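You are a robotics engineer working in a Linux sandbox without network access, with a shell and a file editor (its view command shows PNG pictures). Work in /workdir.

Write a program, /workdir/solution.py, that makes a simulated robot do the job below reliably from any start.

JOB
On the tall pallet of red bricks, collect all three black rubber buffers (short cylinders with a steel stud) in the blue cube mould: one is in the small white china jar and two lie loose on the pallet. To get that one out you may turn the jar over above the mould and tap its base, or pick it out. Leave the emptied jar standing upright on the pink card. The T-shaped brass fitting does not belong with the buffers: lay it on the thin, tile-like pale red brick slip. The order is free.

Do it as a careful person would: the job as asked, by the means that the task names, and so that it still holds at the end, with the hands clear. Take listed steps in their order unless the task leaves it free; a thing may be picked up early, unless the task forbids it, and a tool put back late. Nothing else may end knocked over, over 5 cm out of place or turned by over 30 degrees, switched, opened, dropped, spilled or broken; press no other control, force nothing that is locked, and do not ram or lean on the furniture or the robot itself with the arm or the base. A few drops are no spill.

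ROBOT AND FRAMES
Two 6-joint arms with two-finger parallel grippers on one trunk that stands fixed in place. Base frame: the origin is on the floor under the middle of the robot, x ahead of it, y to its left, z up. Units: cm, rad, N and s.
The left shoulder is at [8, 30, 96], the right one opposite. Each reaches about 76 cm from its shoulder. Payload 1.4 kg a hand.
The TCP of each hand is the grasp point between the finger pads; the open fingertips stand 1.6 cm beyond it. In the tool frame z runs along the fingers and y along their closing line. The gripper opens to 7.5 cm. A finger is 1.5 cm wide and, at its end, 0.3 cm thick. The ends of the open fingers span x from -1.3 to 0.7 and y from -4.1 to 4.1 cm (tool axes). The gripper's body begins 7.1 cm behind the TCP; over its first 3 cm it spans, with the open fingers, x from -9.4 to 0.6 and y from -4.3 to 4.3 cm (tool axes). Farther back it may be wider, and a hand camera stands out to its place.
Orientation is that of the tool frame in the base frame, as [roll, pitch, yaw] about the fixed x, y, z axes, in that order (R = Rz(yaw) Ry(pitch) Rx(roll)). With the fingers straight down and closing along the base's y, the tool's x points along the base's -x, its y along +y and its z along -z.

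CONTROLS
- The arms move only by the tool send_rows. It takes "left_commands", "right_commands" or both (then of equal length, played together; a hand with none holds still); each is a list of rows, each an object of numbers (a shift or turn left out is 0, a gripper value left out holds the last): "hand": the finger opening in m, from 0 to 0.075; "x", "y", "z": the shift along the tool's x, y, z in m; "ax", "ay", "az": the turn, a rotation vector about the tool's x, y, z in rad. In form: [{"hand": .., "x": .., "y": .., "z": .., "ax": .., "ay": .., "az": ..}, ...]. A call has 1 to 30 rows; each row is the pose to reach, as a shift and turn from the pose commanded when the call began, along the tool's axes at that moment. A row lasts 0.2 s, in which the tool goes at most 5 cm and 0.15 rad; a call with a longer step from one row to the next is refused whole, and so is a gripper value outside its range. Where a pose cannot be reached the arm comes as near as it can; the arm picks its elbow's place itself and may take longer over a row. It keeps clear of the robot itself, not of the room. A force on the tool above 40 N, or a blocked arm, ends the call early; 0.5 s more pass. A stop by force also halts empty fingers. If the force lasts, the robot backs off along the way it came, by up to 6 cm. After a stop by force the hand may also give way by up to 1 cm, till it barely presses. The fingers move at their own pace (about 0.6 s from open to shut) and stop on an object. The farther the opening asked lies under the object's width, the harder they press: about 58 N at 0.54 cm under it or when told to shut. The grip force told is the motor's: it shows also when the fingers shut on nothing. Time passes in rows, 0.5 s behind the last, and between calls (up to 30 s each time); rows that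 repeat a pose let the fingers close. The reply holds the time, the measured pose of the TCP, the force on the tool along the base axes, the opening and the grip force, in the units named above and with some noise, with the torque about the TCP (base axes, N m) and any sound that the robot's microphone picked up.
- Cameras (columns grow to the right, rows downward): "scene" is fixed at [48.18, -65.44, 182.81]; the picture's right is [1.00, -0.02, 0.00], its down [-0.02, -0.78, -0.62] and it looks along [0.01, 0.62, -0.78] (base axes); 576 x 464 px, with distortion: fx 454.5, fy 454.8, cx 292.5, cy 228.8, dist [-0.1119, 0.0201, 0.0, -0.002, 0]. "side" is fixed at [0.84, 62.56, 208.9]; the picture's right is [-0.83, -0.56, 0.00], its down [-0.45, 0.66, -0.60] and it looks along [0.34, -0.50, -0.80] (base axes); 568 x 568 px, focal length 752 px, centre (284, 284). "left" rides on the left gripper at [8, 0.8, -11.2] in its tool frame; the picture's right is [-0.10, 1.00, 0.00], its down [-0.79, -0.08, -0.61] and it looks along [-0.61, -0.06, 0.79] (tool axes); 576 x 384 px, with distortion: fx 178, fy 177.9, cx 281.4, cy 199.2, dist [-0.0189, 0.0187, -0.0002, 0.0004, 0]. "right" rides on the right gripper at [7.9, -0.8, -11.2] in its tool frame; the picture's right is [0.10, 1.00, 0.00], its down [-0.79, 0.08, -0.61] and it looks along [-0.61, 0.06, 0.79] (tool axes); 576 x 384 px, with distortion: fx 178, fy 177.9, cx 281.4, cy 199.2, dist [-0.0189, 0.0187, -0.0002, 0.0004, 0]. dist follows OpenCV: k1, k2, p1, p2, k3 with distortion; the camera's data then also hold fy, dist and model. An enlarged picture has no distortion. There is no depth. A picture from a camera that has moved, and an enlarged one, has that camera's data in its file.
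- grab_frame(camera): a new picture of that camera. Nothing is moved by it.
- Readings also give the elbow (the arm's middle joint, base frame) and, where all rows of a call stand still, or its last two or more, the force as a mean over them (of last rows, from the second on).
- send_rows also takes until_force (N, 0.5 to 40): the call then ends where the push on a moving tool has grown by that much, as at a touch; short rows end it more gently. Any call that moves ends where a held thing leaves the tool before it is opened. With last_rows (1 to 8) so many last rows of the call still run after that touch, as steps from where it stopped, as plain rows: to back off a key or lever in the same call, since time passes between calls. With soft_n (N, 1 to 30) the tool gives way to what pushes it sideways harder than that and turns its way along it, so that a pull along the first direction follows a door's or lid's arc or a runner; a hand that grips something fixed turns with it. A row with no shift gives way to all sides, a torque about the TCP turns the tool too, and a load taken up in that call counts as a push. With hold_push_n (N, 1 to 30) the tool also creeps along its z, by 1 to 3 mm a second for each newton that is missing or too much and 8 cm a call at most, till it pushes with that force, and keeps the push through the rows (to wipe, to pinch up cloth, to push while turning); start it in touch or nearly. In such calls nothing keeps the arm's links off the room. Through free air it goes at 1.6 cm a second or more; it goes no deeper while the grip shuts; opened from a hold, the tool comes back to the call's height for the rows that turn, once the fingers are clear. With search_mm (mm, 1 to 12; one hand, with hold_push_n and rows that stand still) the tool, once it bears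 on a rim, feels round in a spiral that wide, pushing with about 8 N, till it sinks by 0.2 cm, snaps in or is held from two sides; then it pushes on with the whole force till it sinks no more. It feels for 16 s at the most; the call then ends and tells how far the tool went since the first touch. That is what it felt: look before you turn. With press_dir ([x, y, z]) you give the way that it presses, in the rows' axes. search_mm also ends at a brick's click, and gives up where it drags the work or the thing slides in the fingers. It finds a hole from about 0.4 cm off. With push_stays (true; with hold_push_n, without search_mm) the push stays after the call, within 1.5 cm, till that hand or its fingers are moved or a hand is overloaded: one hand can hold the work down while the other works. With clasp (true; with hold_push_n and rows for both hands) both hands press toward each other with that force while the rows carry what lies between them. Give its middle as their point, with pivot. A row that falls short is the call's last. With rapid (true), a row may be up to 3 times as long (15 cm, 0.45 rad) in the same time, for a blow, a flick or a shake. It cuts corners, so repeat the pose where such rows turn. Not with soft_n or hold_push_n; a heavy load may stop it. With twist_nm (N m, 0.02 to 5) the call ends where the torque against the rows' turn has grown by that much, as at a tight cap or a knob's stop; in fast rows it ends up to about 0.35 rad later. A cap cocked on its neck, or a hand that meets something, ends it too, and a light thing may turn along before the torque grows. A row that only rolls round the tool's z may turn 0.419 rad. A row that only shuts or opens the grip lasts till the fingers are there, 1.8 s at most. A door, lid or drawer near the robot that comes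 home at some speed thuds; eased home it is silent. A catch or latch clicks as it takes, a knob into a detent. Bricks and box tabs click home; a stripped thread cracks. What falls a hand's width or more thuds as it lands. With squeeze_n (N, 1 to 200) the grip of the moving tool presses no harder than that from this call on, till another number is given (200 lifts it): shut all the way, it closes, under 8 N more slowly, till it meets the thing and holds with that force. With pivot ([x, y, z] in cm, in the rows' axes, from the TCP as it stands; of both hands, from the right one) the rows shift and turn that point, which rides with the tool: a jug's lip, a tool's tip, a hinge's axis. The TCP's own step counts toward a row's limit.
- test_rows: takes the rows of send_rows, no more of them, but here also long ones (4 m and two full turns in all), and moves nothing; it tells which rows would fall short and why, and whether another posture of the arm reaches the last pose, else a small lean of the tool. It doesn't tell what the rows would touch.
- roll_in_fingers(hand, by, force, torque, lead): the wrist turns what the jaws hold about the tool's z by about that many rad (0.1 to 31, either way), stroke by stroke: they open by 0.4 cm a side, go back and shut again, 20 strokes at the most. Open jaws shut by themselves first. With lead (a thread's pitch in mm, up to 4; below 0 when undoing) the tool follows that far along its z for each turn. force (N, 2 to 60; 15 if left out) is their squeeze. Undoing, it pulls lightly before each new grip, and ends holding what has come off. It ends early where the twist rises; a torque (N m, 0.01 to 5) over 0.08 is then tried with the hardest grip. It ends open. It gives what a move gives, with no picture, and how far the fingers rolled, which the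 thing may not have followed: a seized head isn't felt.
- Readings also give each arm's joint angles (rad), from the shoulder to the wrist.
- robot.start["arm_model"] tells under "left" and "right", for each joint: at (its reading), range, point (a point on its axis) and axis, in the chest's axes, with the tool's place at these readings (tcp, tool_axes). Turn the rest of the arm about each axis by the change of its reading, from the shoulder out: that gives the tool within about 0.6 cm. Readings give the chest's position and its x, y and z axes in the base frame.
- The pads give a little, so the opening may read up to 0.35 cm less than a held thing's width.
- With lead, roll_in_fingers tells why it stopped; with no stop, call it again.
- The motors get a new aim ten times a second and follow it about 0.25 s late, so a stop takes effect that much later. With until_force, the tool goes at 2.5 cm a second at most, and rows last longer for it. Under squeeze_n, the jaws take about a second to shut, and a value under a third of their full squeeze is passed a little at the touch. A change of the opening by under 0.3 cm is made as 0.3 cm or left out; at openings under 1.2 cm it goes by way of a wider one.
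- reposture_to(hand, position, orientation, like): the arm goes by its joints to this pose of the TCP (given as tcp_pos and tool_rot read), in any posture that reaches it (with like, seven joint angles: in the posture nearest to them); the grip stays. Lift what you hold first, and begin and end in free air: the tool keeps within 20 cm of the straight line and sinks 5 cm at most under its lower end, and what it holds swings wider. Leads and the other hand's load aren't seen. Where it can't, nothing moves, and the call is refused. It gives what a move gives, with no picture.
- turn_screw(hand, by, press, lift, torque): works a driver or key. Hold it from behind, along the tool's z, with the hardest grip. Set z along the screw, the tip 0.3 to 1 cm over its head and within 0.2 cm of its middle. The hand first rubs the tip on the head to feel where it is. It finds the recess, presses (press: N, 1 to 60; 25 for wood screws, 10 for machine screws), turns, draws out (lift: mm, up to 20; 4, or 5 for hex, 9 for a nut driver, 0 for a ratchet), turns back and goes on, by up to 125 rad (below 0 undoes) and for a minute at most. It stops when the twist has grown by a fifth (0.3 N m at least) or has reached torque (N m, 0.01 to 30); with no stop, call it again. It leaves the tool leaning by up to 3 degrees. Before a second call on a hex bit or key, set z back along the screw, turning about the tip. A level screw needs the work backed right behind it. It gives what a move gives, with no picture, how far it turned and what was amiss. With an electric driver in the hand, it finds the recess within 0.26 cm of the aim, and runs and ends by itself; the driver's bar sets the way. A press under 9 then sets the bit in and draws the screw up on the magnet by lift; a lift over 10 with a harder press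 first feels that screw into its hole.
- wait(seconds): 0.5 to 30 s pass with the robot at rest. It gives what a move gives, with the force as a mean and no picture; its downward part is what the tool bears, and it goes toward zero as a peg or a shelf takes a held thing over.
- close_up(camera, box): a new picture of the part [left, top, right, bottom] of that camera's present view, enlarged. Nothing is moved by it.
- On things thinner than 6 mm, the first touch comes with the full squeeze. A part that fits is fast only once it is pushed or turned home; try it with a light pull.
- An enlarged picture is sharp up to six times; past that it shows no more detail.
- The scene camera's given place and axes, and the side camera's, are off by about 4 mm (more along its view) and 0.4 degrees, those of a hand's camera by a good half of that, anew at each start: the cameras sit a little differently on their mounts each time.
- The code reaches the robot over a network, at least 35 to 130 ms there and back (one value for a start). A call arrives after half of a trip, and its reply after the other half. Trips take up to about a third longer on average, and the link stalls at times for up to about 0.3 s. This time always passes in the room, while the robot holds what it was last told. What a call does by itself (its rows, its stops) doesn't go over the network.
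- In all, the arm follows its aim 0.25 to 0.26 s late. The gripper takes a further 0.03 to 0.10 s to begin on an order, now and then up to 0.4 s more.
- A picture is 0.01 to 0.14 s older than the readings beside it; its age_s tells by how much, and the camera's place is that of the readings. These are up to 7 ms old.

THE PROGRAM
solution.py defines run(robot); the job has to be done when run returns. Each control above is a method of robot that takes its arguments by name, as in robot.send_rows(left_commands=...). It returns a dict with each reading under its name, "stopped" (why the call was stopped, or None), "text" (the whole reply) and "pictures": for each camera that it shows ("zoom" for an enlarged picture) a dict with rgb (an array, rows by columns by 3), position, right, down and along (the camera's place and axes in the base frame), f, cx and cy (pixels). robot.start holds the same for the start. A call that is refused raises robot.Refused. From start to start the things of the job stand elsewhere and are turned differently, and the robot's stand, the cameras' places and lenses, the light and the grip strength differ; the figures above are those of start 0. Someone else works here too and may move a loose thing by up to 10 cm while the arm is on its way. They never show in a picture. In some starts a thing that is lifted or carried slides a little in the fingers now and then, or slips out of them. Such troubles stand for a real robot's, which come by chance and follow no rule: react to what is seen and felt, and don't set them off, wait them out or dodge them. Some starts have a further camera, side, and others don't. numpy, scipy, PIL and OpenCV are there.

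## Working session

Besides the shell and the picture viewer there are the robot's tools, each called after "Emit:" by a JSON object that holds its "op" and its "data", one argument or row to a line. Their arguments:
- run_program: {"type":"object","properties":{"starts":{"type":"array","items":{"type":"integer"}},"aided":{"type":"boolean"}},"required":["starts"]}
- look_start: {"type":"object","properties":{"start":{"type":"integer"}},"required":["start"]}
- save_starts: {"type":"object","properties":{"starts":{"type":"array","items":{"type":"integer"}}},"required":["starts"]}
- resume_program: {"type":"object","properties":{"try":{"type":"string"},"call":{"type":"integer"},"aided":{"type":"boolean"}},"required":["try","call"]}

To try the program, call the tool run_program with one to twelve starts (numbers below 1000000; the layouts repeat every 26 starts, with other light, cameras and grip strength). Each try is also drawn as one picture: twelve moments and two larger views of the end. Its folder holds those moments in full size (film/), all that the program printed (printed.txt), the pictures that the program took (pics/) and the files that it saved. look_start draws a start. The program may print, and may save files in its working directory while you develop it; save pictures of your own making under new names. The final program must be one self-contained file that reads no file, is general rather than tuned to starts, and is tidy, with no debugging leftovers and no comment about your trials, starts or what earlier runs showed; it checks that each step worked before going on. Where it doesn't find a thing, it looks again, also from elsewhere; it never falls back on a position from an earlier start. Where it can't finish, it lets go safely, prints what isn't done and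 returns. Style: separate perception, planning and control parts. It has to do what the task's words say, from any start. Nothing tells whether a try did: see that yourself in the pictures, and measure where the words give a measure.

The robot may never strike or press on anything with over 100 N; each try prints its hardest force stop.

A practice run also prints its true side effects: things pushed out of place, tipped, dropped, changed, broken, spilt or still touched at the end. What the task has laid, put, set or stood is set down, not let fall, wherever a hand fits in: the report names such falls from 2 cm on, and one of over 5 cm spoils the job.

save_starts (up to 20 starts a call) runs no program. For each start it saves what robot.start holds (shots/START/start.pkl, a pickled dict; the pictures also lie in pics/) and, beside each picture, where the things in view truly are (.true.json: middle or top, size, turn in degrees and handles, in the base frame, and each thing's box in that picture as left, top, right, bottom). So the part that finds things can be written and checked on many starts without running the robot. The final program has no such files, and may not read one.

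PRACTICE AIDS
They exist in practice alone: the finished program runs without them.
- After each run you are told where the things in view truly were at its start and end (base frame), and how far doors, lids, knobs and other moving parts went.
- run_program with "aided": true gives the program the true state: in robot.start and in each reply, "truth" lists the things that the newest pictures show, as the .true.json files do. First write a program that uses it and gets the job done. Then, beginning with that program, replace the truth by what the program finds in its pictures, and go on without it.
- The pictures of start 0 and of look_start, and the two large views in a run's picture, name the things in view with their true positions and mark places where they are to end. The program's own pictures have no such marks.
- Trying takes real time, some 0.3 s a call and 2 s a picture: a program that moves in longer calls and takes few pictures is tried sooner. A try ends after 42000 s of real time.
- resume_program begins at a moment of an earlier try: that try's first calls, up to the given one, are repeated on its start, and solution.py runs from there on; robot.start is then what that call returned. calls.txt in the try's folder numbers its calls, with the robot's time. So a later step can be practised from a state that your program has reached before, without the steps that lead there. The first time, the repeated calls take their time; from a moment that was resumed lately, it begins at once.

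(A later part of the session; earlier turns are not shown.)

```bash
cd /workdir && cat src/35_world.py
```

```text
def _buffer_hint(ring):
    plate = ring('light', 1.2, BUFFER_BODY)
    return (ring('grey', 1.2, BUFFER_BODY) * ramp(plate - ring('light', 0.4, 1.2, 2.0), 0.1, 1.2)
            * ramp(plate - ring('light', 2.8, BUFFER_BODY), -0.2, 0.8))


def _lying_buffer_hint(ring):
    body = ring('light', 0.8, BUFFER_RADIUS)
    return ramp(ring('light', 3.6, 1.0) - body, 0.1, 1.2) * ramp(-ring('blue', 0.8, BUFFER_RADIUS), -0.5, 0)


def _jar_hint(ring):
    rim = ring('light', 3.65, 6.3)
    apart = ramp(rim - ring('light', 5.6, 5.0), 0, 1.2) + 0.5 * (1 - ring('grey', 5.6, 5.0))
    return (ring('grey', 3.65, 6.3) * ring('grey', 3.0, 4.5) * np.minimum(apart, 1) * ramp(rim, 3.9, 4.6)
            * ramp(rim - ring('light', 1.9, 4.0), -0.5, 0.4))


def _slip_hint(ring):
    top, around = ring('light', 3.5, SLIP_HEIGHT), ring('light', 13.0, 0.0)
    return (ring('pale', 4.5, SLIP_HEIGHT) * ring('pale', 2, SLIP_HEIGHT) * (0.3 + ring('pale', 8.5, SLIP_HEIGHT))
            * ramp(top - around, 0.0, 0.3) * ramp(ring('brick', 13.0, 0.0), 0.1, 0.4))


# How much a place looks like a shape, from mean cues on level rings about it.
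HINTS = {
    BUFFER: _buffer_hint,
    LYING_BUFFER: _lying_buffer_hint,
    JAR: _jar_hint,
    SLIP: _slip_hint,
    MOULD: lambda ring: ring('blue', 5.3, 0.7) * ring('blue', 5.3, 10.3) * (1 - 0.5 * ring('blue', 9.5, 5.4)),
    TEE: lambda ring: ring('brass', 0.6, 1.0) * (0.5 + ring('brass', 1.7, 1.0)) * (1 - ring('brass', 4.5, 1.0)),
    CARD: lambda ring: ring('pink', 3.0, 0.2) * (0.4 + ring('pink', 5.5, 0.2)) * (1 - ring('pink', 9.5, 0.2)),
}


def hints(view, camera, shape, places, screen=None):
    toward = unit((camera[:3, 3] - places) * [1, 1, 0])

    def ring(cue, radius, height, nearer=0.0):
        pixels, depth = view.project((places + toward * nearer)[:, None] + lathe([(radius, height)], 10), camera)
        shown = view.shows(pixels, depth, screen)
        return np.average(view.sample(cue, pixels), 1, shown + 1e-3)

    return HINTS.get(shape, HINTS[shape.kind])(ring) * view.shows(*view.project(places + UP * shape.height / 2, camera))


def on_level(spread, shape):
    """Spreads for fit_outlines of a thing that stands on its surface."""
    return np.array([spread, spread, 0, 0, 0, spread * 0.3 / shape.radius if shape.symmetry else 0])


def cover(view, camera, screen, shape, top):
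    """The card or pale brick that covers its colour best, with its top near a point; and its misfit."""
    colour = 'pink' if shape is CARD else 'pale'
    corners = shape.parts[0].points[:4]
    rim = np.concatenate([np.linspace(a, b, 7)[1:-1] for a, b in zip(corners, np.roll(corners, 1, 0))])
    outward = np.sign(rim) * (np.abs(rim) == corners[0]) * [1, 1, 0]
    spots = np.concatenate([rim + outward * gap for gap in (-2.5, -0.7, 0.7, 1.5)])
    worth = np.repeat([0.4, 0.6, -0.6, -0.4], len(rim))

    def poses(choices):
        return pose(np.r_[top[:2], shape.level] + choices * [1, 1, 0], about(2, choices[:, 2]))

    def cost(choices):
        pixels, depth = view.project(apply(poses(choices), spots), camera)
        return -np.where(view.shows(pixels, depth, screen), view.sample(colour, pixels) - 0.5, 0) @ worth

    choice, misfit = search(cost, [-shape.radius] * 2 + [-0.3], [shape.radius] * 2 + [np.pi], count=150, rounds=14)
    return Thing(shape, poses(choice[None])[0]), misfit


def guesses(view, camera, screen, shape, place):
    """Things that might stand at a place which looks like a shape."""
    top, eye = place + UP * shape.height, camera[:3, 3]
    if shape is CARD:
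        return [cover(view, camera, screen, CARD, top)[0]]
    if shape is SLIP:       # the thick brick has the same colour
        higher = top + (eye - top) * (THICK_HEIGHT - SLIP_HEIGHT) / max(eye[2] - top[2], 8)
        covers = cover(view, camera, screen, SLIP, top), cover(view, camera, screen, THICK_BRICK, higher)
        return [min(covers, key=lambda found: found[1])[0]]
    return [Thing(shape, flat_pose(*place, yaw)) for yaw in np.arange(0, max(shape.symmetry, 0.1) - 0.01, 30 * DEG)]


def best_fit(sight, trials, obstacles):
    """The one of the trial things that can be fitted to the pictures best, or None."""
    first = 3.0 if trials[0].shape not in FLAT else 1.2
    for reaches in (first * np.array([1, 0.75, 0.5, 0.33]), (0.7, 0.5, 0.35, 0.35)):
        for thing in trials:
            fit_outlines(sight, [thing], [on_level(3.0, thing.shape)], reaches=reaches, obstacles=obstacles)
        trials = sorted((t for t in trials if t.seen > MIN_SEEN), key=lambda t: -t.support)[:3]
    return trials[0] if trials else None


def is_free(shape, places, obstacles, overlap=0.0):
    """Which of the places leave room for a shape."""
    room = min(1.0, shape.height / 2 - 0.1)
    gaps = [o.distance(places + UP * (room + 0.1)) for o in obstacles if o.shape.height > 1]
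    return np.min(gaps + [np.full(len(places), np.inf)], 0) > room - overlap


def find(sight, shape, centre, radius, obstacles):
    """Things of a shape that stand at the level of a centre, near it; the best supported first."""
    view = sight.views[0]
    camera = sight.camera(view)
    steps = np.arange(-radius, radius, min(1.0, shape.radius / 3.6))
    grid = np.stack(np.meshgrid(steps, steps, [0.0]), -1).reshape(-1, 3)
    places = grid[np.linalg.norm(grid, axis=1) < radius] + centre
    places = places[is_free(shape, places, obstacles)]
    if shape is not SLIP:       # which is found before the stack that it lies on
        places = places[np.min([o.distance(places) for o in obstacles], 0) < 1.0]
    if not len(places):
        return []
    bulky = [o for o in obstacles if o.shape.parts and o.shape not in FLAT]
    screen = view.screened([o.hull for o in bulky if radius > 5 or o.distance(centre) > 5], camera)
    merit, found = hints(view, camera, shape, places, screen), []
    for stack in (o for o in obstacles if o.shape is STACK):
        x, y, _ = apply(inverse(stack.pose), places).T
        merit[np.maximum(-x, y) > BOARD_WIDTH + 2] *= 0.3       # beside the pallet
    for attempt in range(8):
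        if merit.max() < 0.12 or attempt > 3 and found:
            break
        place = places[merit.argmax()]
        merit[np.linalg.norm(places - place, axis=1) < 1.2 * shape.radius] = 0
        thing = best_fit(sight, guesses(view, camera, screen, shape, place), obstacles)
        wanted = 0.45 if shape is MOULD else MIN_SUPPORT        # nothing else is blue
        if thing and thing.support > wanted and is_free(shape, thing.place[None], obstacles, 1.0)[0]:
            found.append(thing)
    return sorted(found, key=lambda t: -t.support)


def rough_error(sight, things, spread):
    """The error of the sight with which the things' colours show where they should."""
    view = sight.views[0]
    camera, mount = sight.camera(view), nudged(sight.mount, sight.error)[:3, 3]

    def cost(changes):
        back = turn(-changes[:, 3:])
        merit = sum(hints(view, camera, t.shape, mount + rotate(back, t.place - mount - changes[:, :3]))
                    for t in things if t.kind in HINTS)
        return 0.03 * ((changes / spread) ** 2).sum(1) - merit

    change = search(cost, -2.2 * spread, 2.2 * spread, count=200, rounds=12)[0]
    return difference(nudged(nudged(sight.mount, sight.error), change), sight.mount)


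def fit_stack(sights, mould, things):
    """The brick stack, from the columns over the pallet whose foot and top both look like brick."""
    steps = np.arange(-70.0, 71.0)
    feet = np.stack(np.meshgrid(steps, steps, [0.0]), -1).reshape(-1, 3) + mould.place
    votes = np.zeros(len(feet))
    for sight in sights:
        view = sight.views[0]
        camera = sight.camera(view)
        screen = view.screened([t.hull for t in things if t.shape not in FLAT], camera)
        pixels, depth = view.project(feet[:, None] + UP * [[0.6], [BRICK_HEIGHT - 0.3]], camera)
        shown = view.shows(pixels, depth, screen)
        brick = view.sample('brick', pixels)
        votes += (brick * shown).min(1) - ((1 - brick) * shown).max(1)
    votes = np.tanh(votes).reshape(len(steps), -1).astype(np.float32)
    samples = np.stack(np.meshgrid(np.arange(-7.5, 20), np.arange(-45.5, 8, 1.5), [0.0]), -1).reshape(-1, 3)
    signs = np.where((samples[:, 0] > 0) & (samples[:, 1] < 0), 1, -1)

    def corners(choice):
        return pose(np.c_[choice[:, :2], 0 * choice[:, 0]], about(2, choice[:, 2]))

    def cost(choice):
        cells = (apply(corners(choice), samples)[..., :2] - steps[0]).astype(np.float32)
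        return -(cv2.remap(votes, cells, None, cv2.INTER_LINEAR) * signs).mean(1)

    choice, _ = search(cost, [-20, -15, -60 * DEG], [35, 45, 60 * DEG], count=150, rounds=25)
    return Thing(STACK, shifted(corners(choice[None])[0], mould.place))


class World:
    """What is known of the things on the pallet."""

    COUNTS = {MOULD: 1, JAR: 1, SLIP: 1, THICK_BRICK: 1, CARD: 1, TEE: 1, BUFFER: 3}
    WORK_AREA = np.array([52.0, 0.0, PALLET_TOP])

    def __init__(self):
        self.things = []
        self.pallet = Thing(PALLET, flat_pose(0, 0, PALLET_TOP))
        self.stack = None
        self.overviews = []
        self.fallen = set()     # kinds of things that may have toppled
        self.hideout = JAR      # the vessel in which a buffer that shows nowhere is taken to be

    @property
    def solids(self):
        return self.things + [s for s in (self.pallet, self.stack) if s]

    @property
    def centre(self):
        return self.one(MOULD).place if self.one(MOULD) else self.WORK_AREA

    def all(self, shape):
        return [t for t in self.things if t.kind is shape]

    def one(self, shape):
        return next(iter(self.all(shape)), None)

    def lacking(self):
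        return [shape for shape, count in self.COUNTS.items() if len(self.all(shape)) < count]

    def contents(self, vessel):
        return [t for t in self.things if holds(vessel, t)]

    def vessel_of(self, thing):
        return next((v for v in self.things if holds(v, thing)), None)

    def forget(self, thing):
        if self.contents(thing):
            self.hideout = thing.shape
        for gone in [thing] + self.contents(thing):
            self.things.remove(gone)

    def note_fall(self, thing, middle):
        """A carried thing has left the fingers at a point."""
        self.fallen.add(thing.kind)
        near = [v for v in self.all(MOULD) + self.all(JAR)
                if np.linalg.norm((middle - v.place)[:2]) < v.shape.radius + 2]
        if thing.kind is BUFFER and near:
            self.hideout = near[0].shape

    def presume(self):
        """Take a lacking buffer to be in the vessel that would hide it."""
        vessel = self.one(self.hideout)
        if vessel and BUFFER in self.lacking():
            self.things.append(Thing(BUFFER, shifted(vessel.pose, UP * JAR_FLOOR), spread=0.3, sure=True))
            self.hideout = None

    def relocate(self, thing, to):
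        """Give a thing a new pose, and take its contents along; False where it cannot be."""
        vessel = self.vessel_of(thing)
        if vessel and vessel.shape is JAR and np.linalg.norm((to[:3, 3] - vessel.place)[:2]) > JAR_PLAY:
            return False
        for inmate in self.contents(thing):
            inmate.pose = shifted(inmate.pose, to[:3, 3] - thing.place)
        thing.pose = to
        return True

    def fitted(self, sight, error, spread):
        """Copies of the sight and the things, fitted to each other from a first guess of the error."""
        sight, things = replace(sight, error=error), [replace(t) for t in self.things]
        fit_outlines(sight, things, [on_level(t.spread, t.shape) for t in things], spread,
                     obstacles=things + self.solids[len(things):])
        return sight, things

    def observe(self, sight, spread, focus=None):
        """Fit the sight's error and the known things; seek those that are not where they were."""
        def agreement(fit):
            return sum(t.seen * (t.support - 0.4) for t in fit[1])

        guess = sight.error
        for again in (True, False):
            fit = self.fitted(sight, guess, spread)
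            if again and spread[0] > 0.4 and agreement(fit) < 0.4 * sum(t.seen for t in fit[1]):
                rough = rough_error(sight, self.things, spread)
                other = self.fitted(sight, rough, spread)
                if agreement(other) > agreement(fit):
                    fit, guess = other, rough
            sight.error = fit[0].error
            for thing, found in sorted(zip(self.things, fit[1]), key=lambda pair: -pair[0].shape.radius):
                thing.seen, thing.support = found.seen, found.support
                if found.support > 0.5 and found.seen > 0.15:
                    self.relocate(thing, found.pose)
            doubtful = [t for t in self.things if t.seen > (0.25 if t is focus else 0.5)
                        and t.support < (0.9 if t is focus and t.kind in self.fallen else 0.7)]
            if not (again and any([self.seek(sight, thing) for thing in doubtful])):
                break
        for thing in self.things:
            if thing.seen > 0.5 and thing.support > MIN_SUPPORT:
                steepness = unit(sight.views[0].camera[:3, 3] - thing.place)[2]
                thing.spread = min(thing.spread, max(0.15, 0.12 / max(steepness, 0.12)))

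    def find(self, sight, kind, centre, radius, obstacles):
        """Things of a kind, in all the forms that it may have taken; the likeliest first."""
        forms = [kind] + (TOPPLED.get(kind, []) if kind in self.fallen else [])
        found = [thing for form in forms for thing in find(sight, form, centre, radius, obstacles)]
        return sorted((t for t in found if t.shape is kind or t.seen > 0.6), key=lambda t: -t.credit)

    def seek(self, sight, thing):
        """Look for a thing around its last place; whether it was found elsewhere."""
        vessel, contents = self.vessel_of(thing), self.contents(thing)
        if thing.shape is THICK_BRICK or vessel and vessel.shape is MOULD:
            return False
        others = [s for s in self.solids if s is not thing and s not in contents]
        radius = 2.0 if vessel or thing.support > 0.7 else 13.0
        for found in self.find(sight, thing.kind, thing.place, radius, others):
            away = np.linalg.norm(found.place - thing.place)
            if found.kind is thing.kind and found.credit > thing.credit + (0.06 if away < 2.5 else 0.2):
                if self.relocate(thing, found.pose):
                    thing.shape, thing.spread = found.shape, 0.6
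                    return True
        return False

    def shows(self, thing):
        """Whether the last look showed the thing, or the vessel that it is in."""
        return any(t and t.seen > 0.2 and t.support > 0.5 for t in (thing, self.vessel_of(thing)))

    def prune(self, sight):
        """Forget what the sight should have shown, but shows neither in outline nor in colour."""
        view = sight.views[0]
        for thing in list(self.things):
            kept = thing not in self.things or self.vessel_of(thing) or thing.shape is MOULD and self.contents(thing)
            if thing.seen > 0.6 and thing.support < 0.4 and not kept:
                around = thing.place + lathe([(0.3, 0), (1.2, 0)], 6)
                if thing.kind is not TEE or hints(view, sight.camera(view), TEE, around).max() < 0.3:
                    self.forget(thing)

    def add(self, thing):
        """Take in a thing if one of its kind is lacking and its place is free."""
        twins = [t for t in self.things if (t.shape in FLAT) == (thing.shape in FLAT)
                 and np.linalg.norm(t.place - thing.place) < 0.7 * max(t.shape.radius, thing.shape.radius)]
        if thing.kind in self.lacking() and not twins:
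            self.things.append(thing)

    def discover(self, sight, anywhere=False):
        """Add the lacking things that the sight shows; anywhere, small ones also up on the bricks.

        Unsure things that it does not show give way to those that it does.
        """
        unsure = [t for t in self.things if not (t.sure or self.shows(t))]
        self.things = [t for t in self.things if t not in unsure]
        wanted = [(shape, shape.level) for shape in (MOULD, JAR, SLIP, CARD, TEE, BUFFER)]
        if anywhere:
            wanted += itertools.product((TEE, BUFFER), (BRICK_TOP + SLIP_HEIGHT, BRICK_TOP))
        for shape, level in wanted:
            if {shape, THICK_BRICK if shape is SLIP else shape} & set(self.lacking()):
                for thing in self.find(sight, shape, np.r_[self.centre[:2], level], 44.0, self.solids + unsure):
                    self.add(thing)
        for thing in unsure:
            self.add(thing)

    def map_stack(self, sight):
        self.overviews.append(sight)
        if self.one(MOULD):
            self.stack = fit_stack(self.overviews[-4:], self.one(MOULD), self.things)


def held_pose(sight, shape, held):
    """A carried thing's pose in the tool frame as the hand's pictures show it, or None."""
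    tool = inverse(sight.views[0].camera) @ sight.mount     # in the camera's frame
    thing = Thing(shape, tool @ held)
    depth = 0.6 if shape is JAR else 0.0        # a small thing's size tells too little of it
    fit_outlines(Sight(sight.views, sight.mount, difference(tool, sight.mount)), [thing],
                 [np.r_[0.6, 0.6, depth, [8 * DEG] * 3]], reaches=COARSE_TO_FINE[1:])
    return inverse(tool) @ thing.pose if thing.seen > 0.25 and thing.support > 0.45 else None
```

```bash
cd /workdir && cat src/30_perception.py; cat dev/sab.py; cat mk.sh
```

```text
# =============================================================================
# Perception
# =============================================================================

def white_balance(rgb):
    """Channel gains that make the commonest light, nearly grey colour of a picture grey."""
    pixels = cv2.blur(rgb, (5, 5)).reshape(-1, 3)[::3] + 1.0
    tints = np.log(pixels / pixels[:, 1:2])
    weights = pixels.min(1) ** 2 * (pixels.max(1) < 249)
    tint = np.zeros(3)
    for width in (0.15, 0.12, 0.09, 0.06, 0.05, 0.05):
        tint = np.average(tints, 0, weights * np.exp(-0.5 * ((tints - tint) ** 2).sum(1) / width ** 2) + 1e-9)
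    return np.exp(tint.mean() - tint)


def ramp(value, low, high):
    return np.clip((value - low) / (high - low), 0, 1)


class View:
    """A picture with its camera as read, and its colour cues."""

    def __init__(self, picture, gains, masks=()):
        self.camera = pose(picture['position'],
                           Rotation.from_matrix(np.c_[picture['right'], picture['down'],
                                                      picture['along']]).as_matrix())
        self.focal = np.array([picture['f'], picture.get('fy', picture['f'])])
        self.centre = np.array([picture['cx'], picture['cy']]) - 0.5
        self.lens = np.asarray(picture.get('dist', np.zeros(5)), float)
        self.rgb = picture['rgb']
        self.size = np.array(self.rgb.shape[1::-1])
        smooth = cv2.GaussianBlur(self.rgb.astype(np.float32), (0, 0), 0.7)
        red, green, blue = np.moveaxis(np.log(smooth * gains + 6).astype(np.float32), 2, 0)
        self.redness, self.yellowness, self.light = red - green, green - blue, blue
        self.redness += 0.12 * ((smooth[..., 0] > 247) & (smooth[..., 1] < 243))    # red is cut off there
        self.cues = {}
        self.screen = np.full(self.rgb.shape[:2], np.inf, np.float32)
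        self.screen = self.screened(masks)

    def screened(self, bodies, camera=None):
        """For each pixel, the depth from which on the robot or one more convex body hides things."""
        screen = self.screen.copy()
        for points in bodies:
            pixels, depth = self.project(points, camera)
            if (depth > 0.5).sum() > 2:
                outline = cv2.convexHull(np.clip(pixels[depth > 0.5], -9e3, 9e3).astype(np.int32))
                layer = cv2.fillConvexPoly(np.full_like(screen, np.inf), outline, float(depth.mean()))
                screen = np.minimum(screen, layer)
        return screen

    def behind(self, body):
        """This view with one more body in the way."""
        view = copy.copy(self)
        view.screen = self.screened([body])
        return view

    def cue(self, name):
        if name not in self.cues:
            r, y = self.redness, self.yellowness
            self.cues[name] = {
                'light': lambda: self.light,
                'dark': lambda: -self.light,
                'grey': lambda: ramp(-np.hypot(r + 0.03, y + 0.03), -0.2, -0.1),
                'blue': lambda: ramp(-r - y, 0.2, 0.9),
                'pink': lambda: ramp(r - 1.3 * y, 0.1, 0.5) * ramp(r, 0.0, 0.15) * ramp(-y, -0.15, 0),
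                'brass': lambda: ramp(y - r, 0.08, 0.38) * ramp(r, -0.05, 0.08),
                'pale': lambda: ramp(-y, -0.3, -0.2) * ramp(y, -0.02, 0.05) * ramp(r - y, -0.01, 0.05) * ramp(r, 0.08, 0.15),
                'brick': lambda: ramp(r, 0.15, 0.22) * ramp(y, 0.0, 0.08) * ramp(r - y, -0.3, -0.2),
            }[name]()
        return self.cues[name]

    def project(self, points, camera=None):
        """Pixels and depths of points; the camera stands as read unless given."""
        camera = self.camera if camera is None else camera
        p = (points - camera[:3, 3]) @ camera[:3, :3]
        depth = p[..., 2]
        x, y = p[..., 0] / np.maximum(depth, 0.3), p[..., 1] / np.maximum(depth, 0.3)
        k1, k2, p1, p2, _ = self.lens
        r2 = np.minimum(x * x + y * y, 5.0)
        scale = 1 + r2 * (k1 + r2 * k2)
        bent = np.stack([x * scale + 2 * p1 * x * y + p2 * (r2 + 2 * x * x),
                         y * scale + 2 * p2 * x * y + p1 * (r2 + 2 * y * y)], -1)
        return bent * self.focal + self.centre, depth

    def shows(self, pixels, depth, screen=None):
        """Which points lie in the picture and are not hidden."""
        inside = (depth > 1) & np.all((pixels >= 2) & (pixels <= self.size - 3), -1)
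        index = np.clip(pixels, 0, self.size - 1).astype(int)
        return inside & (depth < (self.screen if screen is None else screen)[index[..., 1], index[..., 0]])

    def sample(self, name, pixels):
        flat = np.ascontiguousarray(pixels.reshape(-1, pixels.shape[-2], 2), np.float32)
        values = cv2.remap(self.cue(name), flat, None, cv2.INTER_LINEAR,
                           borderMode=cv2.BORDER_REPLICATE)
        return values.reshape(pixels.shape[:-1])


OUTLINE_SAMPLES = 56


def outline_samples(camera, thing):
    """Per part: outline points in the thing's frame, their pixels' outward normals, the part."""
    local = inverse(thing.pose) @ camera
    hulls = {}
    for index, part in enumerate(thing.shape.parts):
        p = (part.points - local[:3, 3]) @ local[:3, :3]
        if p[:, 2].min() < 1.0:
            return []
        if part.facing is None or unit(local[:3, 3] - part.points.mean(0)) @ part.facing > 0.1:
            flat = (1000 * p[:, :2] / p[:, 2:]).astype(np.float32)
            order = cv2.convexHull(flat, returnPoints=False)[:, 0]
            hulls[index] = flat[order], part.points[order], p[order, 2]
    samples = []
    for index, (flat, corners, depth) in hulls.items():
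        part = thing.shape.parts[index]
        edges = np.roll(flat, -1, 0) - flat
        lengths = np.linalg.norm(edges, axis=1)
        ends = np.cumsum(lengths)
        along = (np.arange(OUTLINE_SAMPLES) + 0.5) / OUTLINE_SAMPLES * ends[-1]
        i = np.searchsorted(ends, along)
        j = (i + 1) % len(flat)
        share = 1 - (ends[i] - along) / lengths[i]
        spots = flat[i] + edges[i] * share[:, None]
        share = share / depth[j] / (share / depth[j] + (1 - share) / depth[i])
        points = corners[i] + (corners[j] - corners[i]) * share[:, None]
        normals = unit(edges[i][:, ::-1] * [1, -1])
        keep = np.ones(OUTLINE_SAMPLES, bool)
        for rim in (hulls[other][0] for other in part.hidden_by if other in hulls):
            outward = unit((np.roll(rim, -1, 0) - rim)[:, ::-1] * [1, -1])
            keep &= np.einsum('nmk,mk->nm', spots[:, None] - rim, outward).max(1) > 60 / depth.mean()
        samples.append((points[keep], normals[keep], part))
    return samples


def unobstructed(points, eye, obstacles):
    """Which points are seen from the eye past the obstacles."""
    steps = np.arange(0.6, min(40, np.linalg.norm(eye - points[0]) - 3), 0.5)
    rays = points[:, None] + unit(eye - points)[:, None] * steps[:, None]
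    clear = np.ones(len(points), bool)
    for obstacle in obstacles:
        if obstacle.shape.height > 1 and (obstacle.distance(rays[::4, ::5]) < 2.0).any():
            clear &= obstacle.distance(rays).min(1) > 0.05
    return clear


def find_edges(view, cue, pixels, normals, reach):
    """Offsets along the normals, within reach (px), of the best falling edges; their strengths."""
    taps = np.linspace(-1, 1, 25)
    offsets = reach[:, None] * taps
    gap = np.maximum(1.5, reach / 12)[:, None]
    across = normals[:, None, ::-1] * [1, -1]

    def profile(at):
        spots = pixels[:, None] + normals[:, None] * at[..., None]
        return sum(view.sample(cue, spots + across * k) for k in (-1.2, 0, 1.2)) / 3

    inner, outer = profile(offsets - gap), profile(offsets + gap)
    contrast = inner - outer
    # Blur spreads an edge evenly in brightness, not in its logarithm.
    sign = {'light': 1, 'dark': -1}.get(cue)
    fall = sign * (np.exp(sign * inner) - np.exp(sign * outer)) if sign else contrast
    peak = (fall[:, 1:-1] >= fall[:, :-2]) & (fall[:, 1:-1] >= fall[:, 2:])
    merit = np.where(peak, np.sqrt(np.maximum(contrast[:, 1:-1], 0)), 0) * np.exp(-0.7 * taps[1:-1] ** 2)
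    rows, best = np.arange(len(pixels)), merit.argmax(1) + 1
    a, b, c = fall[rows, best - 1], fall[rows, best], fall[rows, best + 1]
    fine = np.clip(0.5 * (a - c) / np.minimum(a - 2 * b + c, -1e-6), -0.5, 0.5)
    return offsets[rows, best] + fine * reach / 12, np.where(merit.max(1) > 0, contrast[rows, best], 0)


@dataclass
class Sight:
    """Pictures taken by one camera from one place.

    mount is the pose, as read, of what carries the camera; the true one is
    nudged(mount, error).
    """
    views: list
    mount: np.ndarray
    error: np.ndarray = field(default_factory=lambda: np.zeros(6))

    def camera(self, view, error=None):
        return nudged(self.mount, self.error if error is None else error) @ inverse(self.mount) @ view.camera


MIN_CONTRAST, MIN_SEEN, MIN_SUPPORT = 0.16, 0.35, 0.66
COARSE_TO_FINE = (2.0, 1.4, 1.0, 0.7, 0.5, 0.35, 0.35)


def fit_outlines(sight, things, spreads, camera_spread=np.zeros(6), reaches=COARSE_TO_FINE,
                 obstacles=()):
    """Move the things and the camera till the things' outlines lie on edges of the pictures.

    Each spread holds six standard deviations about the present pose, 0 for fixed.
    Updates the things and the sight's error.
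    """
    scale = np.concatenate([camera_spread] + list(spreads)).reshape(-1, 6)
    free = np.argwhere(scale > 0)
    state = np.zeros_like(scale)
    first_error, first_poses = sight.error.copy(), [thing.pose for thing in things]

    def pixels_of(view, k, points, at):
        camera = sight.camera(view, first_error + at[0] * scale[0])
        return view.project(apply(nudged(first_poses[k], at[k + 1] * scale[k + 1]), points), camera)

    for reach in reaches:
        slopes, gaps, widths, weights = [], [], [], []
        found, seen, total = np.zeros((3, len(things)))
        for view, (k, thing) in itertools.product(sight.views, enumerate(things)):
            camera = sight.camera(view)
            samples = outline_samples(camera, thing)
            if not samples:
                continue
            points, normals = (np.concatenate([s[i] for s in samples]) for i in (0, 1))
            cues = np.array([part.cue for rim, _, part in samples for _ in rim])
            worth = np.array([part.weight for rim, _, part in samples for _ in rim])
            pixels, depth = pixels_of(view, k, points, state)
            shown = view.shows(pixels, depth)
            if shown.any():
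                others = [o for o in obstacles if o is not thing]
                shown &= unobstructed(apply(thing.pose, points), camera[:3, 3], others)
            total[k] = max(worth.sum(), 0.6 * OUTLINE_SAMPLES)
            if shown.sum() < 4:
                continue
            points, normals, cues, worth, pixels = (a[shown] for a in (points, normals, cues, worth, pixels))
            px_per_cm = view.focal[0] / depth[shown]
            window = np.maximum(2.5, min(reach, 0.6 * thing.shape.radius) * px_per_cm)
            offset, strength = np.zeros((2, len(points)))
            for cue in set(cues):
                m = cues == cue
                offset[m], strength[m] = find_edges(view, cue, pixels[m], normals[m], window[m])
            good = (strength > MIN_CONTRAST) & view.shows(pixels + normals * offset[:, None], depth[shown])
            noise = np.hypot(0.5, 0.04 * px_per_cm)
            if worth.sum() >= 0.8 * seen[k]:
                seen[k], found[k] = worth.sum(), worth[good & (np.abs(offset) < np.hypot(1.2, 0.17 * px_per_cm))].sum()
            slope = np.zeros((len(points), len(free)))
            for column, (row, axis) in enumerate(free):
                if row in (0, k + 1):
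                    at = state.copy()
                    at[row, axis] += 1e-3
                    slope[:, column] = ((pixels_of(view, k, points, at)[0] - pixels) * normals).sum(1) * 1e3
            slopes.append((slope / noise[:, None])[good])
            gaps.append((offset / noise)[good])
            widths.append(np.maximum(1.5, 0.25 * window / noise)[good])
            weights.append(0.3 * ramp(strength, 0, 2.5 * MIN_CONTRAST)[good])
        if slopes and len(free):
            slope, gap, width, weight = map(np.concatenate, (slopes, gaps, widths, weights))
            now, step = state[tuple(free.T)], np.zeros(len(free))
            for widen in (2, 1, 1, 1):
                w = weight / (1 + ((gap - slope @ step) / (widen * width)) ** 2) ** 2 * (1.5 / width)
                step = np.linalg.solve(slope.T @ (slope * w[:, None]) + np.eye(len(free)),
                                       slope.T @ (w * gap) - now)
            state[tuple(free.T)] = now + step
        sight.error = first_error + state[0] * scale[0]
        for k, thing in enumerate(things):
            thing.pose = nudged(first_poses[k], state[k + 1] * scale[k + 1])
            thing.seen, thing.support = seen[k] / max(total[k], 1), found[k] / max(seen[k], 1)



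# ---- development only: let things fall on purpose ----
_SAB = ['buffer']
_undone = Job.undone
Job.undone = lambda self: [t for t in _undone(self) if t.kind is BUFFER and not self.world.vessel_of(t)]
MAX_STEPS = 12
_pick = Job.pick
def pick(self, arm, thing, grip, choice):
    loose = self.world.vessel_of(thing) is None
    _pick(self, arm, thing, grip, choice)
    name = thing.shape.name
    if arm.load and loose and name in _SAB:
        _SAB.remove(name)
        T = arm.tool; mid = (T @ arm.load.held)[:3, 3] + UP * thing.shape.height / 2
        if name == 'jar':
            arm.follow([shifted(T, -UP * 1.5)])
        else:
            axis = about(2, heading_of(T))[:, 0]
            def rolled(a): return pose(mid) @ pose([0, 0, 0], turn(axis * a)) @ pose(-mid) @ T
            arm.follow([rolled(-a * DEG) for a in (20, 40, 62)], BRISK)
            if name == 'buffer': arm.follow([shifted(arm.tool, -UP * 3.5)])
        arm.set_fingers(grip.opening); arm.follow([shifted(arm.tool, UP * 4)]); arm.follow([shifted(T, UP * 2)], BRISK); arm.set_fingers(0.0)
        self.follow(arm, [arm.tool])
Job.pick = pick
#!/bin/bash
cd /workdir; cat src/*.py dev/debug.py > solution.py; python -m pyflakes solution.py 2>/dev/null | head
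```

```bash
cd /workdir && for d in runs/00[6-9]* runs/01[0-2]*; do [ -f $d/trace.txt ] && echo "$d rel: $(grep 'release cost' $d/trace.txt | awk '{print $3}' | sort -n | tail -2 | tr '\n' ' ') ref: $(grep '^refined' $d/trace.txt | awk '{print $2"/"$3}' | sort -n | tail -2 | tr '\n' ' ')"; done
```

```text
runs/006_start0 rel: 4.2 6.0  ref: 
runs/007_start0 rel: 4.1 5.5  ref: 1.4/[20.35 2.7/[25.31 
runs/007_start12 rel: 6.1 6.2  ref: 2.2/[ 3.4/[24.34 
runs/007_start3 rel: 5.1 5.4  ref: 0.4/[ 1.5/[36.83 
runs/007_start4 rel: 4.8 5.2  ref: 0.3/[12.23 1.8/[ 
runs/008_start0 rel: 4.3 4.7  ref: 1.4/[-26.05 1.4/[21.05 
runs/008_start16 rel: 6.2 6.4  ref: 1.5/[-26.45 2.2/[-0.12 
runs/008_start24 rel: 6.9 7.7  ref: 2.1/[-3.04 8.9/[ 
runs/008_start3 rel: 6.6 7.0  ref: 1.0/[ 1.4/[15.74 
runs/009_start1 rel: 4.8 8.5  ref: 3.9/[ 5.1/[-0.07 
runs/009_start18 rel: 4.6 4.7  ref: 0.2/[-0.15 0.2/[-0.16 
runs/009_start20 rel: 3.5 3.7  ref: 0.9/[10.58 6.1/[-8.34 
runs/009_start21 rel: 2.9 3.0  ref: 2.2/[-0.11 3.6/[-0.58 
runs/009_start24 rel: 1132.9 1132.9  ref: 2.1/[-5.27 9.9/[-5.87 
runs/009_start9 rel: 4.1 4.3  ref: 1.0/[ 1.3/[ 
runs/010_start18 rel: 8.0 8.5  ref: 6.1/0.3 11.1/0.9 
runs/010_start2 rel: 4.0 4.3  ref: 4.8/0.4 4.8/1.2 
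runs/010_start20 rel: 2.8 2.9  ref: 4.0/0.9 24.2/23.6 
runs/010_start24 rel: 5.8 6.1  ref: 6.4/0.4 14.7/9.6 
runs/010_start5 rel: 6.9 7.2  ref: 9.0/6.6 44.1/42.2 
runs/010_start6 rel: 5.3 6.0  ref: 5.3/0.3 7.9/3.1 
runs/011_start10 rel: 3.2 3.3  ref: 5.5/3.0 7.2/4.8 
runs/011_start11 rel: 4.0 4.1  ref: 4.5/1.0 5.4/2.5 
runs/011_start13 rel: 6.0 6.4  ref: 4.4/0.4 8.2/1.8 
runs/011_start14 rel: 3.7 3.7  ref: 4.4/1.0 6.1/2.3 
runs/011_start15 rel: 3.9 5.4  ref: 4.4/0.3 5.3/1.4 
runs/011_start17 rel: 4.2 4.2  ref: 5.1/0.3 27.1/24.0 
runs/011_start19 rel: 4.8 5.0  ref: 5.3/0.3 6.0/2.8 
runs/011_start22 rel: 4.1 4.1  ref: 4.4/0.6 5.9/3.9 
runs/011_start23 rel: 4.1 4.4  ref: 5.1/0.6 6.0/2.8 
runs/011_start25 rel: 3.4 3.6  ref: 4.0/0.4 5.3/3.3 
runs/011_start5 rel: 4.5 4.6  ref: 7.2/5.1 8.1/6.7 
runs/011_start8 rel: 3.0 3.4  ref: 2.9/0.5 5.6/2.6 
runs/012_start11 rel: 3.0 3.0  ref: 11.9/9.1 33.8/10.3 
runs/012_start19 rel: 3.9 4.3  ref: 22.0/1.5 23.6/3.7 
runs/012_start23 rel: 3.6 3.7  ref: 5.4/1.4 18.6/2.1 
runs/012_start25 rel: 3.7 4.2  ref: 4.2/0.4 5.3/3.5 
```

```bash
cd /workdir && cat src/10_geometry.py src/40_kinematics.py dev/debug.py dev/ed.py
```

```text
"""Collect three rubber buffers in the cube mould, stand the emptied jar on the
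card and lay the brass tee on the brick slip.

Parts: geometry, models, perception, planning, control, and the job itself.
Lengths are in cm, angles in rad, poses are 4 x 4 matrices in the base frame.
"""
import copy
import itertools
from dataclasses import dataclass, field, replace
from functools import reduce

import cv2
import numpy as np
from scipy.spatial.transform import Rotation

# =============================================================================
# Geometry
# =============================================================================

UP = np.array([0.0, 0.0, 1.0])
DEG = np.pi / 180


def unit(v):
    v = np.asarray(v, float)
    return v / np.maximum(np.linalg.norm(v, axis=-1, keepdims=True), 1e-9)


def turn(vector):
    return Rotation.from_rotvec(vector).as_matrix()


def turn_of(matrix):
    return Rotation.from_matrix(matrix).as_rotvec()


def pose(position, axes=np.eye(3)):
    position = np.asarray(position, float)
    T = np.zeros(np.broadcast_shapes(position.shape[:-1], axes.shape[:-2]) + (4, 4))
    T[..., :3, :3], T[..., :3, 3], T[..., 3, 3] = axes, position, 1.0
    return T


def flat_pose(x, y, z, yaw=0.0):
    return pose([x, y, z], about(2, yaw))


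def inverse(T):
    back = np.swapaxes(T[..., :3, :3], -1, -2)
    return pose(-(back @ T[..., :3, 3:])[..., 0], back)


def apply(T, points):
    """Points (n x 3) moved by one pose, or by each of many."""
    return points @ np.swapaxes(T[..., :3, :3], -1, -2) + T[..., None, :3, 3]


def shifted(T, shift):
    return pose(T[..., :3, 3] + shift, T[..., :3, :3])


def nudged(T, change):
    """The pose shifted by change[:3] and turned about its origin by change[3:]."""
    return pose(T[:3, 3] + change[:3], turn(change[3:]) @ T[:3, :3])


def difference(T, origin):
    """The change by which nudged() turns the origin pose into T."""
    return np.r_[T[:3, 3] - origin[:3, 3], turn_of(T[:3, :3] @ origin[:3, :3].T)]


def yaw_of(T):
    return np.arctan2(T[..., 1, 0], T[..., 0, 0])


def about(axis, angles):
    """Turns about the x (0), y (1) or z (2) axis."""
    angles = np.asarray(angles, float)
    i, j = (axis + 1) % 3, (axis + 2) % 3
    R = np.zeros(angles.shape + (3, 3))
    R[..., axis, axis] = 1
    R[..., i, i] = R[..., j, j] = np.cos(angles)
    R[..., j, i] = np.sin(angles)
    R[..., i, j] = -R[..., j, i]
    return R


def rotate(R, vectors):
    return (R @ np.asarray(vectors, float)[..., None])[..., 0]


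def search(cost, low, high, count=120, rounds=12, near=None):
    """The cheapest point found in a box, and its cost, by differential evolution."""
    rng = np.random.default_rng(0)
    low, high = np.asarray(low, float), np.asarray(high, float)
    trials = rng.uniform(low, high, (6 * count, len(low)))
    if near is not None:
        trials = near + (trials - near) * np.linspace(0, 0.6, len(trials))[:, None]
    best, costs = trials[:0], np.zeros(0)
    for _ in range(rounds):
        trials, costs = np.r_[best, trials], np.r_[costs, cost(trials)]
        order = np.argsort(costs)[:count // 5]
        best, costs = trials[order], costs[order]
        a, b, c = rng.integers(len(best), size=(3, count))
        trials = np.clip(best[np.minimum(a, b)] + rng.uniform(0.3, 0.9, (count, 1)) * (best[b] - best[c])
                         + rng.normal(0, 0.01, (count, len(low))) * (high - low), low, high)
    return best[0], costs[0]


def lathe(profile, count=32):
    """Points of a solid of revolution about z from its (radius, height) pairs."""
    a = np.linspace(0, 2 * np.pi, count, endpoint=False)
    return np.concatenate([np.c_[r * np.cos(a), r * np.sin(a), np.full(count, z)]
                           for r, z in profile])


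def slab(half_x, half_y, heights, corner=0.0):
    """Points of an upright box with rounded corners."""
    ring = []
    for k, (sx, sy) in enumerate([(1, 1), (-1, 1), (-1, -1), (1, -1)]):
        for a in (k + np.linspace(0, 1, 4 if corner else 1)) * np.pi / 2:
            ring.append([sx * (half_x - corner) + corner * np.cos(a),
                         sy * (half_y - corner) + corner * np.sin(a)])
    return np.array([[x, y, z] for z in heights for x, y in ring])


def _depth(*excess):
    outside = np.sqrt(sum(np.maximum(e, 0) ** 2 for e in excess))
    return np.where(outside > 0, outside, reduce(np.maximum, excess))


def box_distance(p, half_x, half_y, low, high):
    """Signed distance of points from an upright box about the z axis."""
    return _depth(np.abs(p[..., 0]) - half_x, np.abs(p[..., 1]) - half_y,
                  np.maximum(low - p[..., 2], p[..., 2] - high))


def cylinder_distance(p, radius, low, high):
    return _depth(np.hypot(p[..., 0], p[..., 1]) - radius,
                  np.maximum(low - p[..., 2], p[..., 2] - high))


# =============================================================================
# Kinematics
# =============================================================================

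def tool_axes(heading, tilt):
    """The fingers point down, tilted up toward the heading, and close level across it."""
    return about(2, heading) @ about(1, np.pi - np.asarray(tilt))


class Kinematics:
    """One arm: base turn, shoulder, elbow, wrist pitch, wrist yaw and roll."""

    def __init__(self, model, chest):
        self.used = [i for i, (low, high) in enumerate(model['range']) if high > low]
        self.limits, at, points, axes = (np.array(model[key])[self.used]
                                         for key in ('range', 'at', 'point', 'axis'))
        T, joints = np.eye(4), []
        for point, axis, change in zip(points + chest, unit(axes), [0, 0, 0, 0, np.pi / 2, 0] - at):
            R = turn(axis * change)
            T = T @ pose(point - R @ point, R)
            joints.append(apply(T, point[None])[0])
        base, shoulder, elbow, wrist, knuckle, roll = joints
        self.sign = np.sign(axes[0, 2])
        self.base = np.r_[base[:2], shoulder[2]]
        self.offset, self.upper = shoulder[0] - base[0], elbow[2] - shoulder[2]
        self.fore, self.link = np.linalg.norm(wrist - elbow), knuckle[2] - wrist[2]
        self.crook = np.arctan2(elbow[0] - wrist[0], wrist[2] - elbow[2])
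        self.hand = apply(T, np.array([model['tcp']]) + chest)[0] - np.r_[roll[:2], knuckle[2]]

    def bearing(self, points):
        return np.arctan2(points[..., 1] - self.base[1], points[..., 0] - self.base[0])

    def joints(self, tools):
        """Joint angles for tool poses, and by how much the arm could still stretch."""
        R = tools[..., :3, :3]
        knuckle = tools[..., :3, 3] - R @ self.hand
        yaw = self.bearing(knuckle)
        M = about(2, -yaw) @ R
        pitch = np.arctan2(M[..., 0, 2], M[..., 2, 2]) % (2 * np.pi)
        side = -np.arcsin(np.clip(M[..., 1, 2], -1, 1))
        roll = np.arctan2(M[..., 1, 0], M[..., 1, 1])
        out = np.linalg.norm((knuckle - self.base)[..., :2], axis=-1) - self.offset - self.link * np.sin(pitch)
        up = knuckle[..., 2] - self.base[2] - self.link * np.cos(pitch)
        span = np.hypot(out, up)
        bend = np.arccos(np.clip((span ** 2 - self.upper ** 2 - self.fore ** 2)
                                 / (2 * self.upper * self.fore), -1, 1))
        shoulder = np.arctan2(out, up) - np.arctan2(self.fore * np.sin(bend),
                                                    self.upper + self.fore * np.cos(bend))
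        elbow = bend + self.crook
        angles = [self.sign * yaw, shoulder, elbow, pitch - shoulder - elbow,
                  np.pi / 2 + self.sign * side, self.sign * roll]
        return np.stack(angles, -1), self.upper + self.fore - span

    def place(self, angles):
        """Tool poses for joint angles, and the places of shoulder, elbow, wrist and knuckle."""
        yaw, shoulder, elbow, wrist, side, roll = np.moveaxis(angles, -1, 0)
        swing, pitch = about(2, self.sign * yaw), shoulder + elbow + wrist
        chain = [self.base + swing[..., 0] * self.offset]
        for length, lean in ((self.upper, shoulder), (self.fore, shoulder + elbow - self.crook),
                             (self.link, pitch)):
            chain.append(chain[-1] + (swing @ about(1, lean))[..., 2] * length)
        R = swing @ about(1, pitch) @ about(0, self.sign * (side - np.pi / 2)) @ about(2, self.sign * roll)
        return pose(chain[-1] + R @ self.hand, R), np.stack(chain, -2)

    def strain(self, tools):
        """0 for poses well within reach, 1 at its end, more beyond."""
        angles, slack = self.joints(tools)
        room = np.minimum(angles - self.limits[:, 0], self.limits[:, 1] - angles).min(-1)
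        return np.maximum(0, np.maximum(1 - slack / 1.6, 1 - room / (9 * DEG)))




# ---- development only ----
import pickle, time
np.set_printoptions(precision=2, suppress=True, linewidth=200)
_N = [0]; _LOG = []; _OUT = open('trace.txt', 'w'); _ROBOT = [None]
def _name(s): return s.name + ('' if s.usual is None else str(TOPPLED[s.usual].index(s) + 1))
def say(*a):
    print(*a, file=_OUT, flush=True)
def trace(tag, job, arm, sight, focus):
    _N[0] += 1
    ims = []
    for view in sight.views:
        im = view.rgb.copy(); m = np.isfinite(view.screen); im[m] = im[m] * 0.75 + np.array([0, 50, 0])
        cam = sight.camera(view)
        for t in job.world.things:
            for pts, n, cue in outline_samples(cam, t):
                for p in view.project(apply(t.pose, pts), cam)[0]:
                    if abs(p).max() < 1e4: cv2.circle(im, (int(p[0] + .5), int(p[1] + .5)), 1, (255, 0, 0) if t.support > .66 else (255, 255, 0), -1)
        if job.world.stack and view is sight.views[0]:
            P = apply(job.world.stack.pose, np.r_[np.linspace([22, 0, 11.2], [0, 0, 11.2], 12), np.linspace([0, 0, 11.2], [0, -45, 11.2], 24), np.linspace([0, 0, 11.2], [0, 0, 0], 6)])
            px, d = view.project(P, cam)
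            for p in px[d > 1]:
                if abs(p).max() < 1e4: cv2.circle(im, (int(p[0]), int(p[1])), 2, (0, 255, 255), -1)
        if arm:
            for p in view.project(apply(arm.reading, finger_points(arm.opening)[np.r_[:15, 70:85]]))[0]: cv2.circle(im, (int(p[0] + .5), int(p[1] + .5)), 1, (0, 255, 0), -1)
            im = im[::-1, ::-1]
        ims.append(cv2.resize(im, None, fx=384 / im.shape[0], fy=384 / im.shape[0], interpolation=cv2.INTER_AREA))
    cv2.imwrite('t%03d_%s.jpg' % (_N[0], tag), np.hstack(ims)[..., ::-1])
    say('#%d' % _N[0], tag, arm and arm.side[0], arm and 'tcp %s err %s' % (arm.tool[:3, 3].round(1), (arm.error / [1, 1, 1, DEG, DEG, DEG]).round(1)),
        ' '.join('%s%s:%.1f/%.2f' % ('*' if t is focus else '', _name(t.shape)[:3] + _name(t.shape)[len(t.shape.name):], t.seen, t.support) for t in job.world.things if t.seen > 0), focus.place if focus else '')
_send = Arm.send
def _send2(self, aims, opening=None, **o):
    ok = _send(self, aims, opening, **o)
    r = _ROBOT[0].last
    extra = [l for l in r['text'].split('\n') if not l.startswith(('clock', 'left_', 'right_', 'chest', 'left joints', 'right joints', 'truth'))]
    say('   send %d t=%.1f rows %d' % (_ROBOT[0].n, r['clock'], len(aims)), self.side[0], 'aim-read', difference(aims[-1], self.reading) / [1, 1, 1, DEG, DEG, DEG], 'F', r[self.side + '_force'], 'w', self.opening, r[self.side + '_finger_force'], '' if ok else 'NOT ARRIVED', r['stopped'] or '', ' | '.join(extra)[:300])
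    return ok
Arm.send = _send2
_follow = Arm.follow
def _follow2(self, tools, *a, **k):
    ok = _follow(self, tools, *a, **k)
    say('      miss', difference(self.tool, tools[-1]) / [1, 1, 1, DEG, DEG, DEG])
    return ok
Arm.follow = _follow2
class _Spy:
    def __init__(s, robot): s.robot = robot; s.n = 0; s.start = robot.start; s.Refused = robot.Refused
    def __getattr__(s, name):
        def call(**k):
            r = getattr(s.robot, name)(**k); s.n += 1; s.last = r
            _LOG.append((name, k, r))
            return r
        return call
_run = run
def run(robot):
    _ROBOT[0] = _Spy(robot); _LOG.append(('start', {}, robot.start))
    try: _run(_ROBOT[0])
    finally:
        for i in range(0, len(_LOG), 70): pickle.dump(_LOG[i:i + 70], open('log%02d.pkl' % (i // 70), 'wb'))
_observe = World.observe
def _observe2(self, sight, spread, focus=None):
    _LOG.append(('state', {}, dict(n=_N[0] + 1, things=[(_name(t.shape), t.pose, t.spread, t is focus) for t in self.things], stack=self.stack and self.stack.pose,
                 error=sight.error, spread=spread, mount=sight.mount, screens=[cv2.imencode('.png', np.minimum(v.screen, 250).astype(np.uint8))[1] for v in sight.views])))
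    return _observe(self, sight, spread, focus)
World.observe = _observe2
def sub(path,*pairs):
    s=open(path).read()
    for a,b in pairs:
        assert a in s,(path,a)
        s=s.replace(a,b)
    open(path,'w').write(s)
def cut(path,a,b,new):
    s=open(path).read(); i=s.index(a); j=s.index(b,i) if b else len(s)
    open(path,'w').write(s[:i]+new+s[j:])
```

```bash
cd /workdir && for d in 010_start20 011_start17 010_start24; do echo == $d; grep -n "choose\|refined\|SETBACK\|LOST" runs/$d/trace.txt | cut -c1-150; done
```

```text
== 010_start20
19:choose buffer [ 41.91 -10.11  95.3 ] right 0 cost 4.2 [ 7.98 16.65  0.73]
23:refined 4.0 0.9 [ 8.72 17.03  0.73]
55:choose jar [ 42.02 -10.    94.5 ] right 1 cost 0.7 [ 7.63 17.82  0.43]
59:refined 0.7 0.7 [ 0.34 15.63  0.77]
88:choose buffer [37.92 25.76 94.5 ] left 0 cost 3.2 [ 3.58 22.17  0.16]
94:refined 3.2 0.1 [ 5.6  22.89  0.  ]
123:choose buffer [46.81 23.   94.5 ] left 0 cost 2.6 [-8.02 34.18  0.08]
127:refined 2.4 0.2 [-7.21 37.04  0.  ]
156:choose tee [45.86 14.91 94.5 ] left 3 cost 25.2 [ 0.95 51.03  0.05]
157:SETBACK transfer no hand gets at the tee
158:choose tee [45.86 14.91 94.5 ] left 3 cost 25.2 [ 0.95 51.03  0.05]
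166:refined 24.2 23.6 [-1.02 50.51  0.04]
== 011_start17
17:choose buffer [ 47.39 -19.18  95.3 ] right 0 cost 4.8 [ 2.94 22.09  0.46]
21:refined 4.6 1.3 [ 9.02 23.71  0.54]
50:choose jar [ 47.49 -19.13  94.5 ] right 1 cost 0.8 [ 1.72 16.11  1.01]
54:refined 0.8 0.7 [-1.33 16.37  0.92]
83:choose buffer [40.83 15.84 94.5 ] left 0 cost 5.0 [-0.59 40.5   1.8 ]
89:refined 4.8 0.4 [-4.17 40.64  1.57]
93:SETBACK pick it has been moved
96:SETBACK transfer the buffer is not in its place
97:choose buffer [42.89 12.98 94.5 ] left 0 cost 4.6 [-7.65 42.35  0.31]
101:SETBACK pick it has been moved
102:SETBACK transfer the buffer is not in its place
103:choose buffer [59.81 20.5  94.5 ] left 0 cost 5.2 [ 9.53 42.58  0.52]
107:refined 5.1 0.3 [ 5.19 42.15  0.52]
136:choose tee [46.77  6.26 94.5 ] left 2 cost 21.7 [-16.87  36.43   2.07]
137:SETBACK transfer no hand gets at the tee
138:choose tee [46.77  6.26 94.5 ] left 2 cost 21.7 [-16.87  36.43   2.07]
142:refined 27.1 24.0 [-3.83 37.34  1.68]
179:choose buffer [44.55 10.63 94.5 ] right 0 cost 2.3 [-4.05 34.95  1.12]
185:refined 1.8 0.4 [-11.36  33.12   1.44]
== 010_start24
17:choose buffer [66.98 -9.67 95.3 ] right 1 cost 14.7 [ 1.88 53.14  2.48]
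21:refined 14.7 9.6 [-1.4  52.86  2.48]
54:choose jar [66.88 -9.66 94.5 ] right 0 cost 2.4 [-4.19 65.2   0.  ]
58:refined 2.5 2.3 [-2.51 66.21  0.  ]
92:choose buffer [41.92 18.35 94.5 ] right 0 cost 6.8 [ 8.03 50.64  0.77]
96:refined 6.4 0.4 [ 6.57 48.9   0.68]
125:choose buffer [49.79 21.61 94.5 ] left 0 cost 4.9 [-11.57  53.3    0.01]
131:refined 4.7 0.3 [-6.22 54.55  0.16]
160:choose tee [48.47 12.14 94.5 ] left 5 cost 4.1 [-0.51 48.53  0.  ]
164:refined 4.2 0.3 [ 2.33 48.91  0.  ]
```

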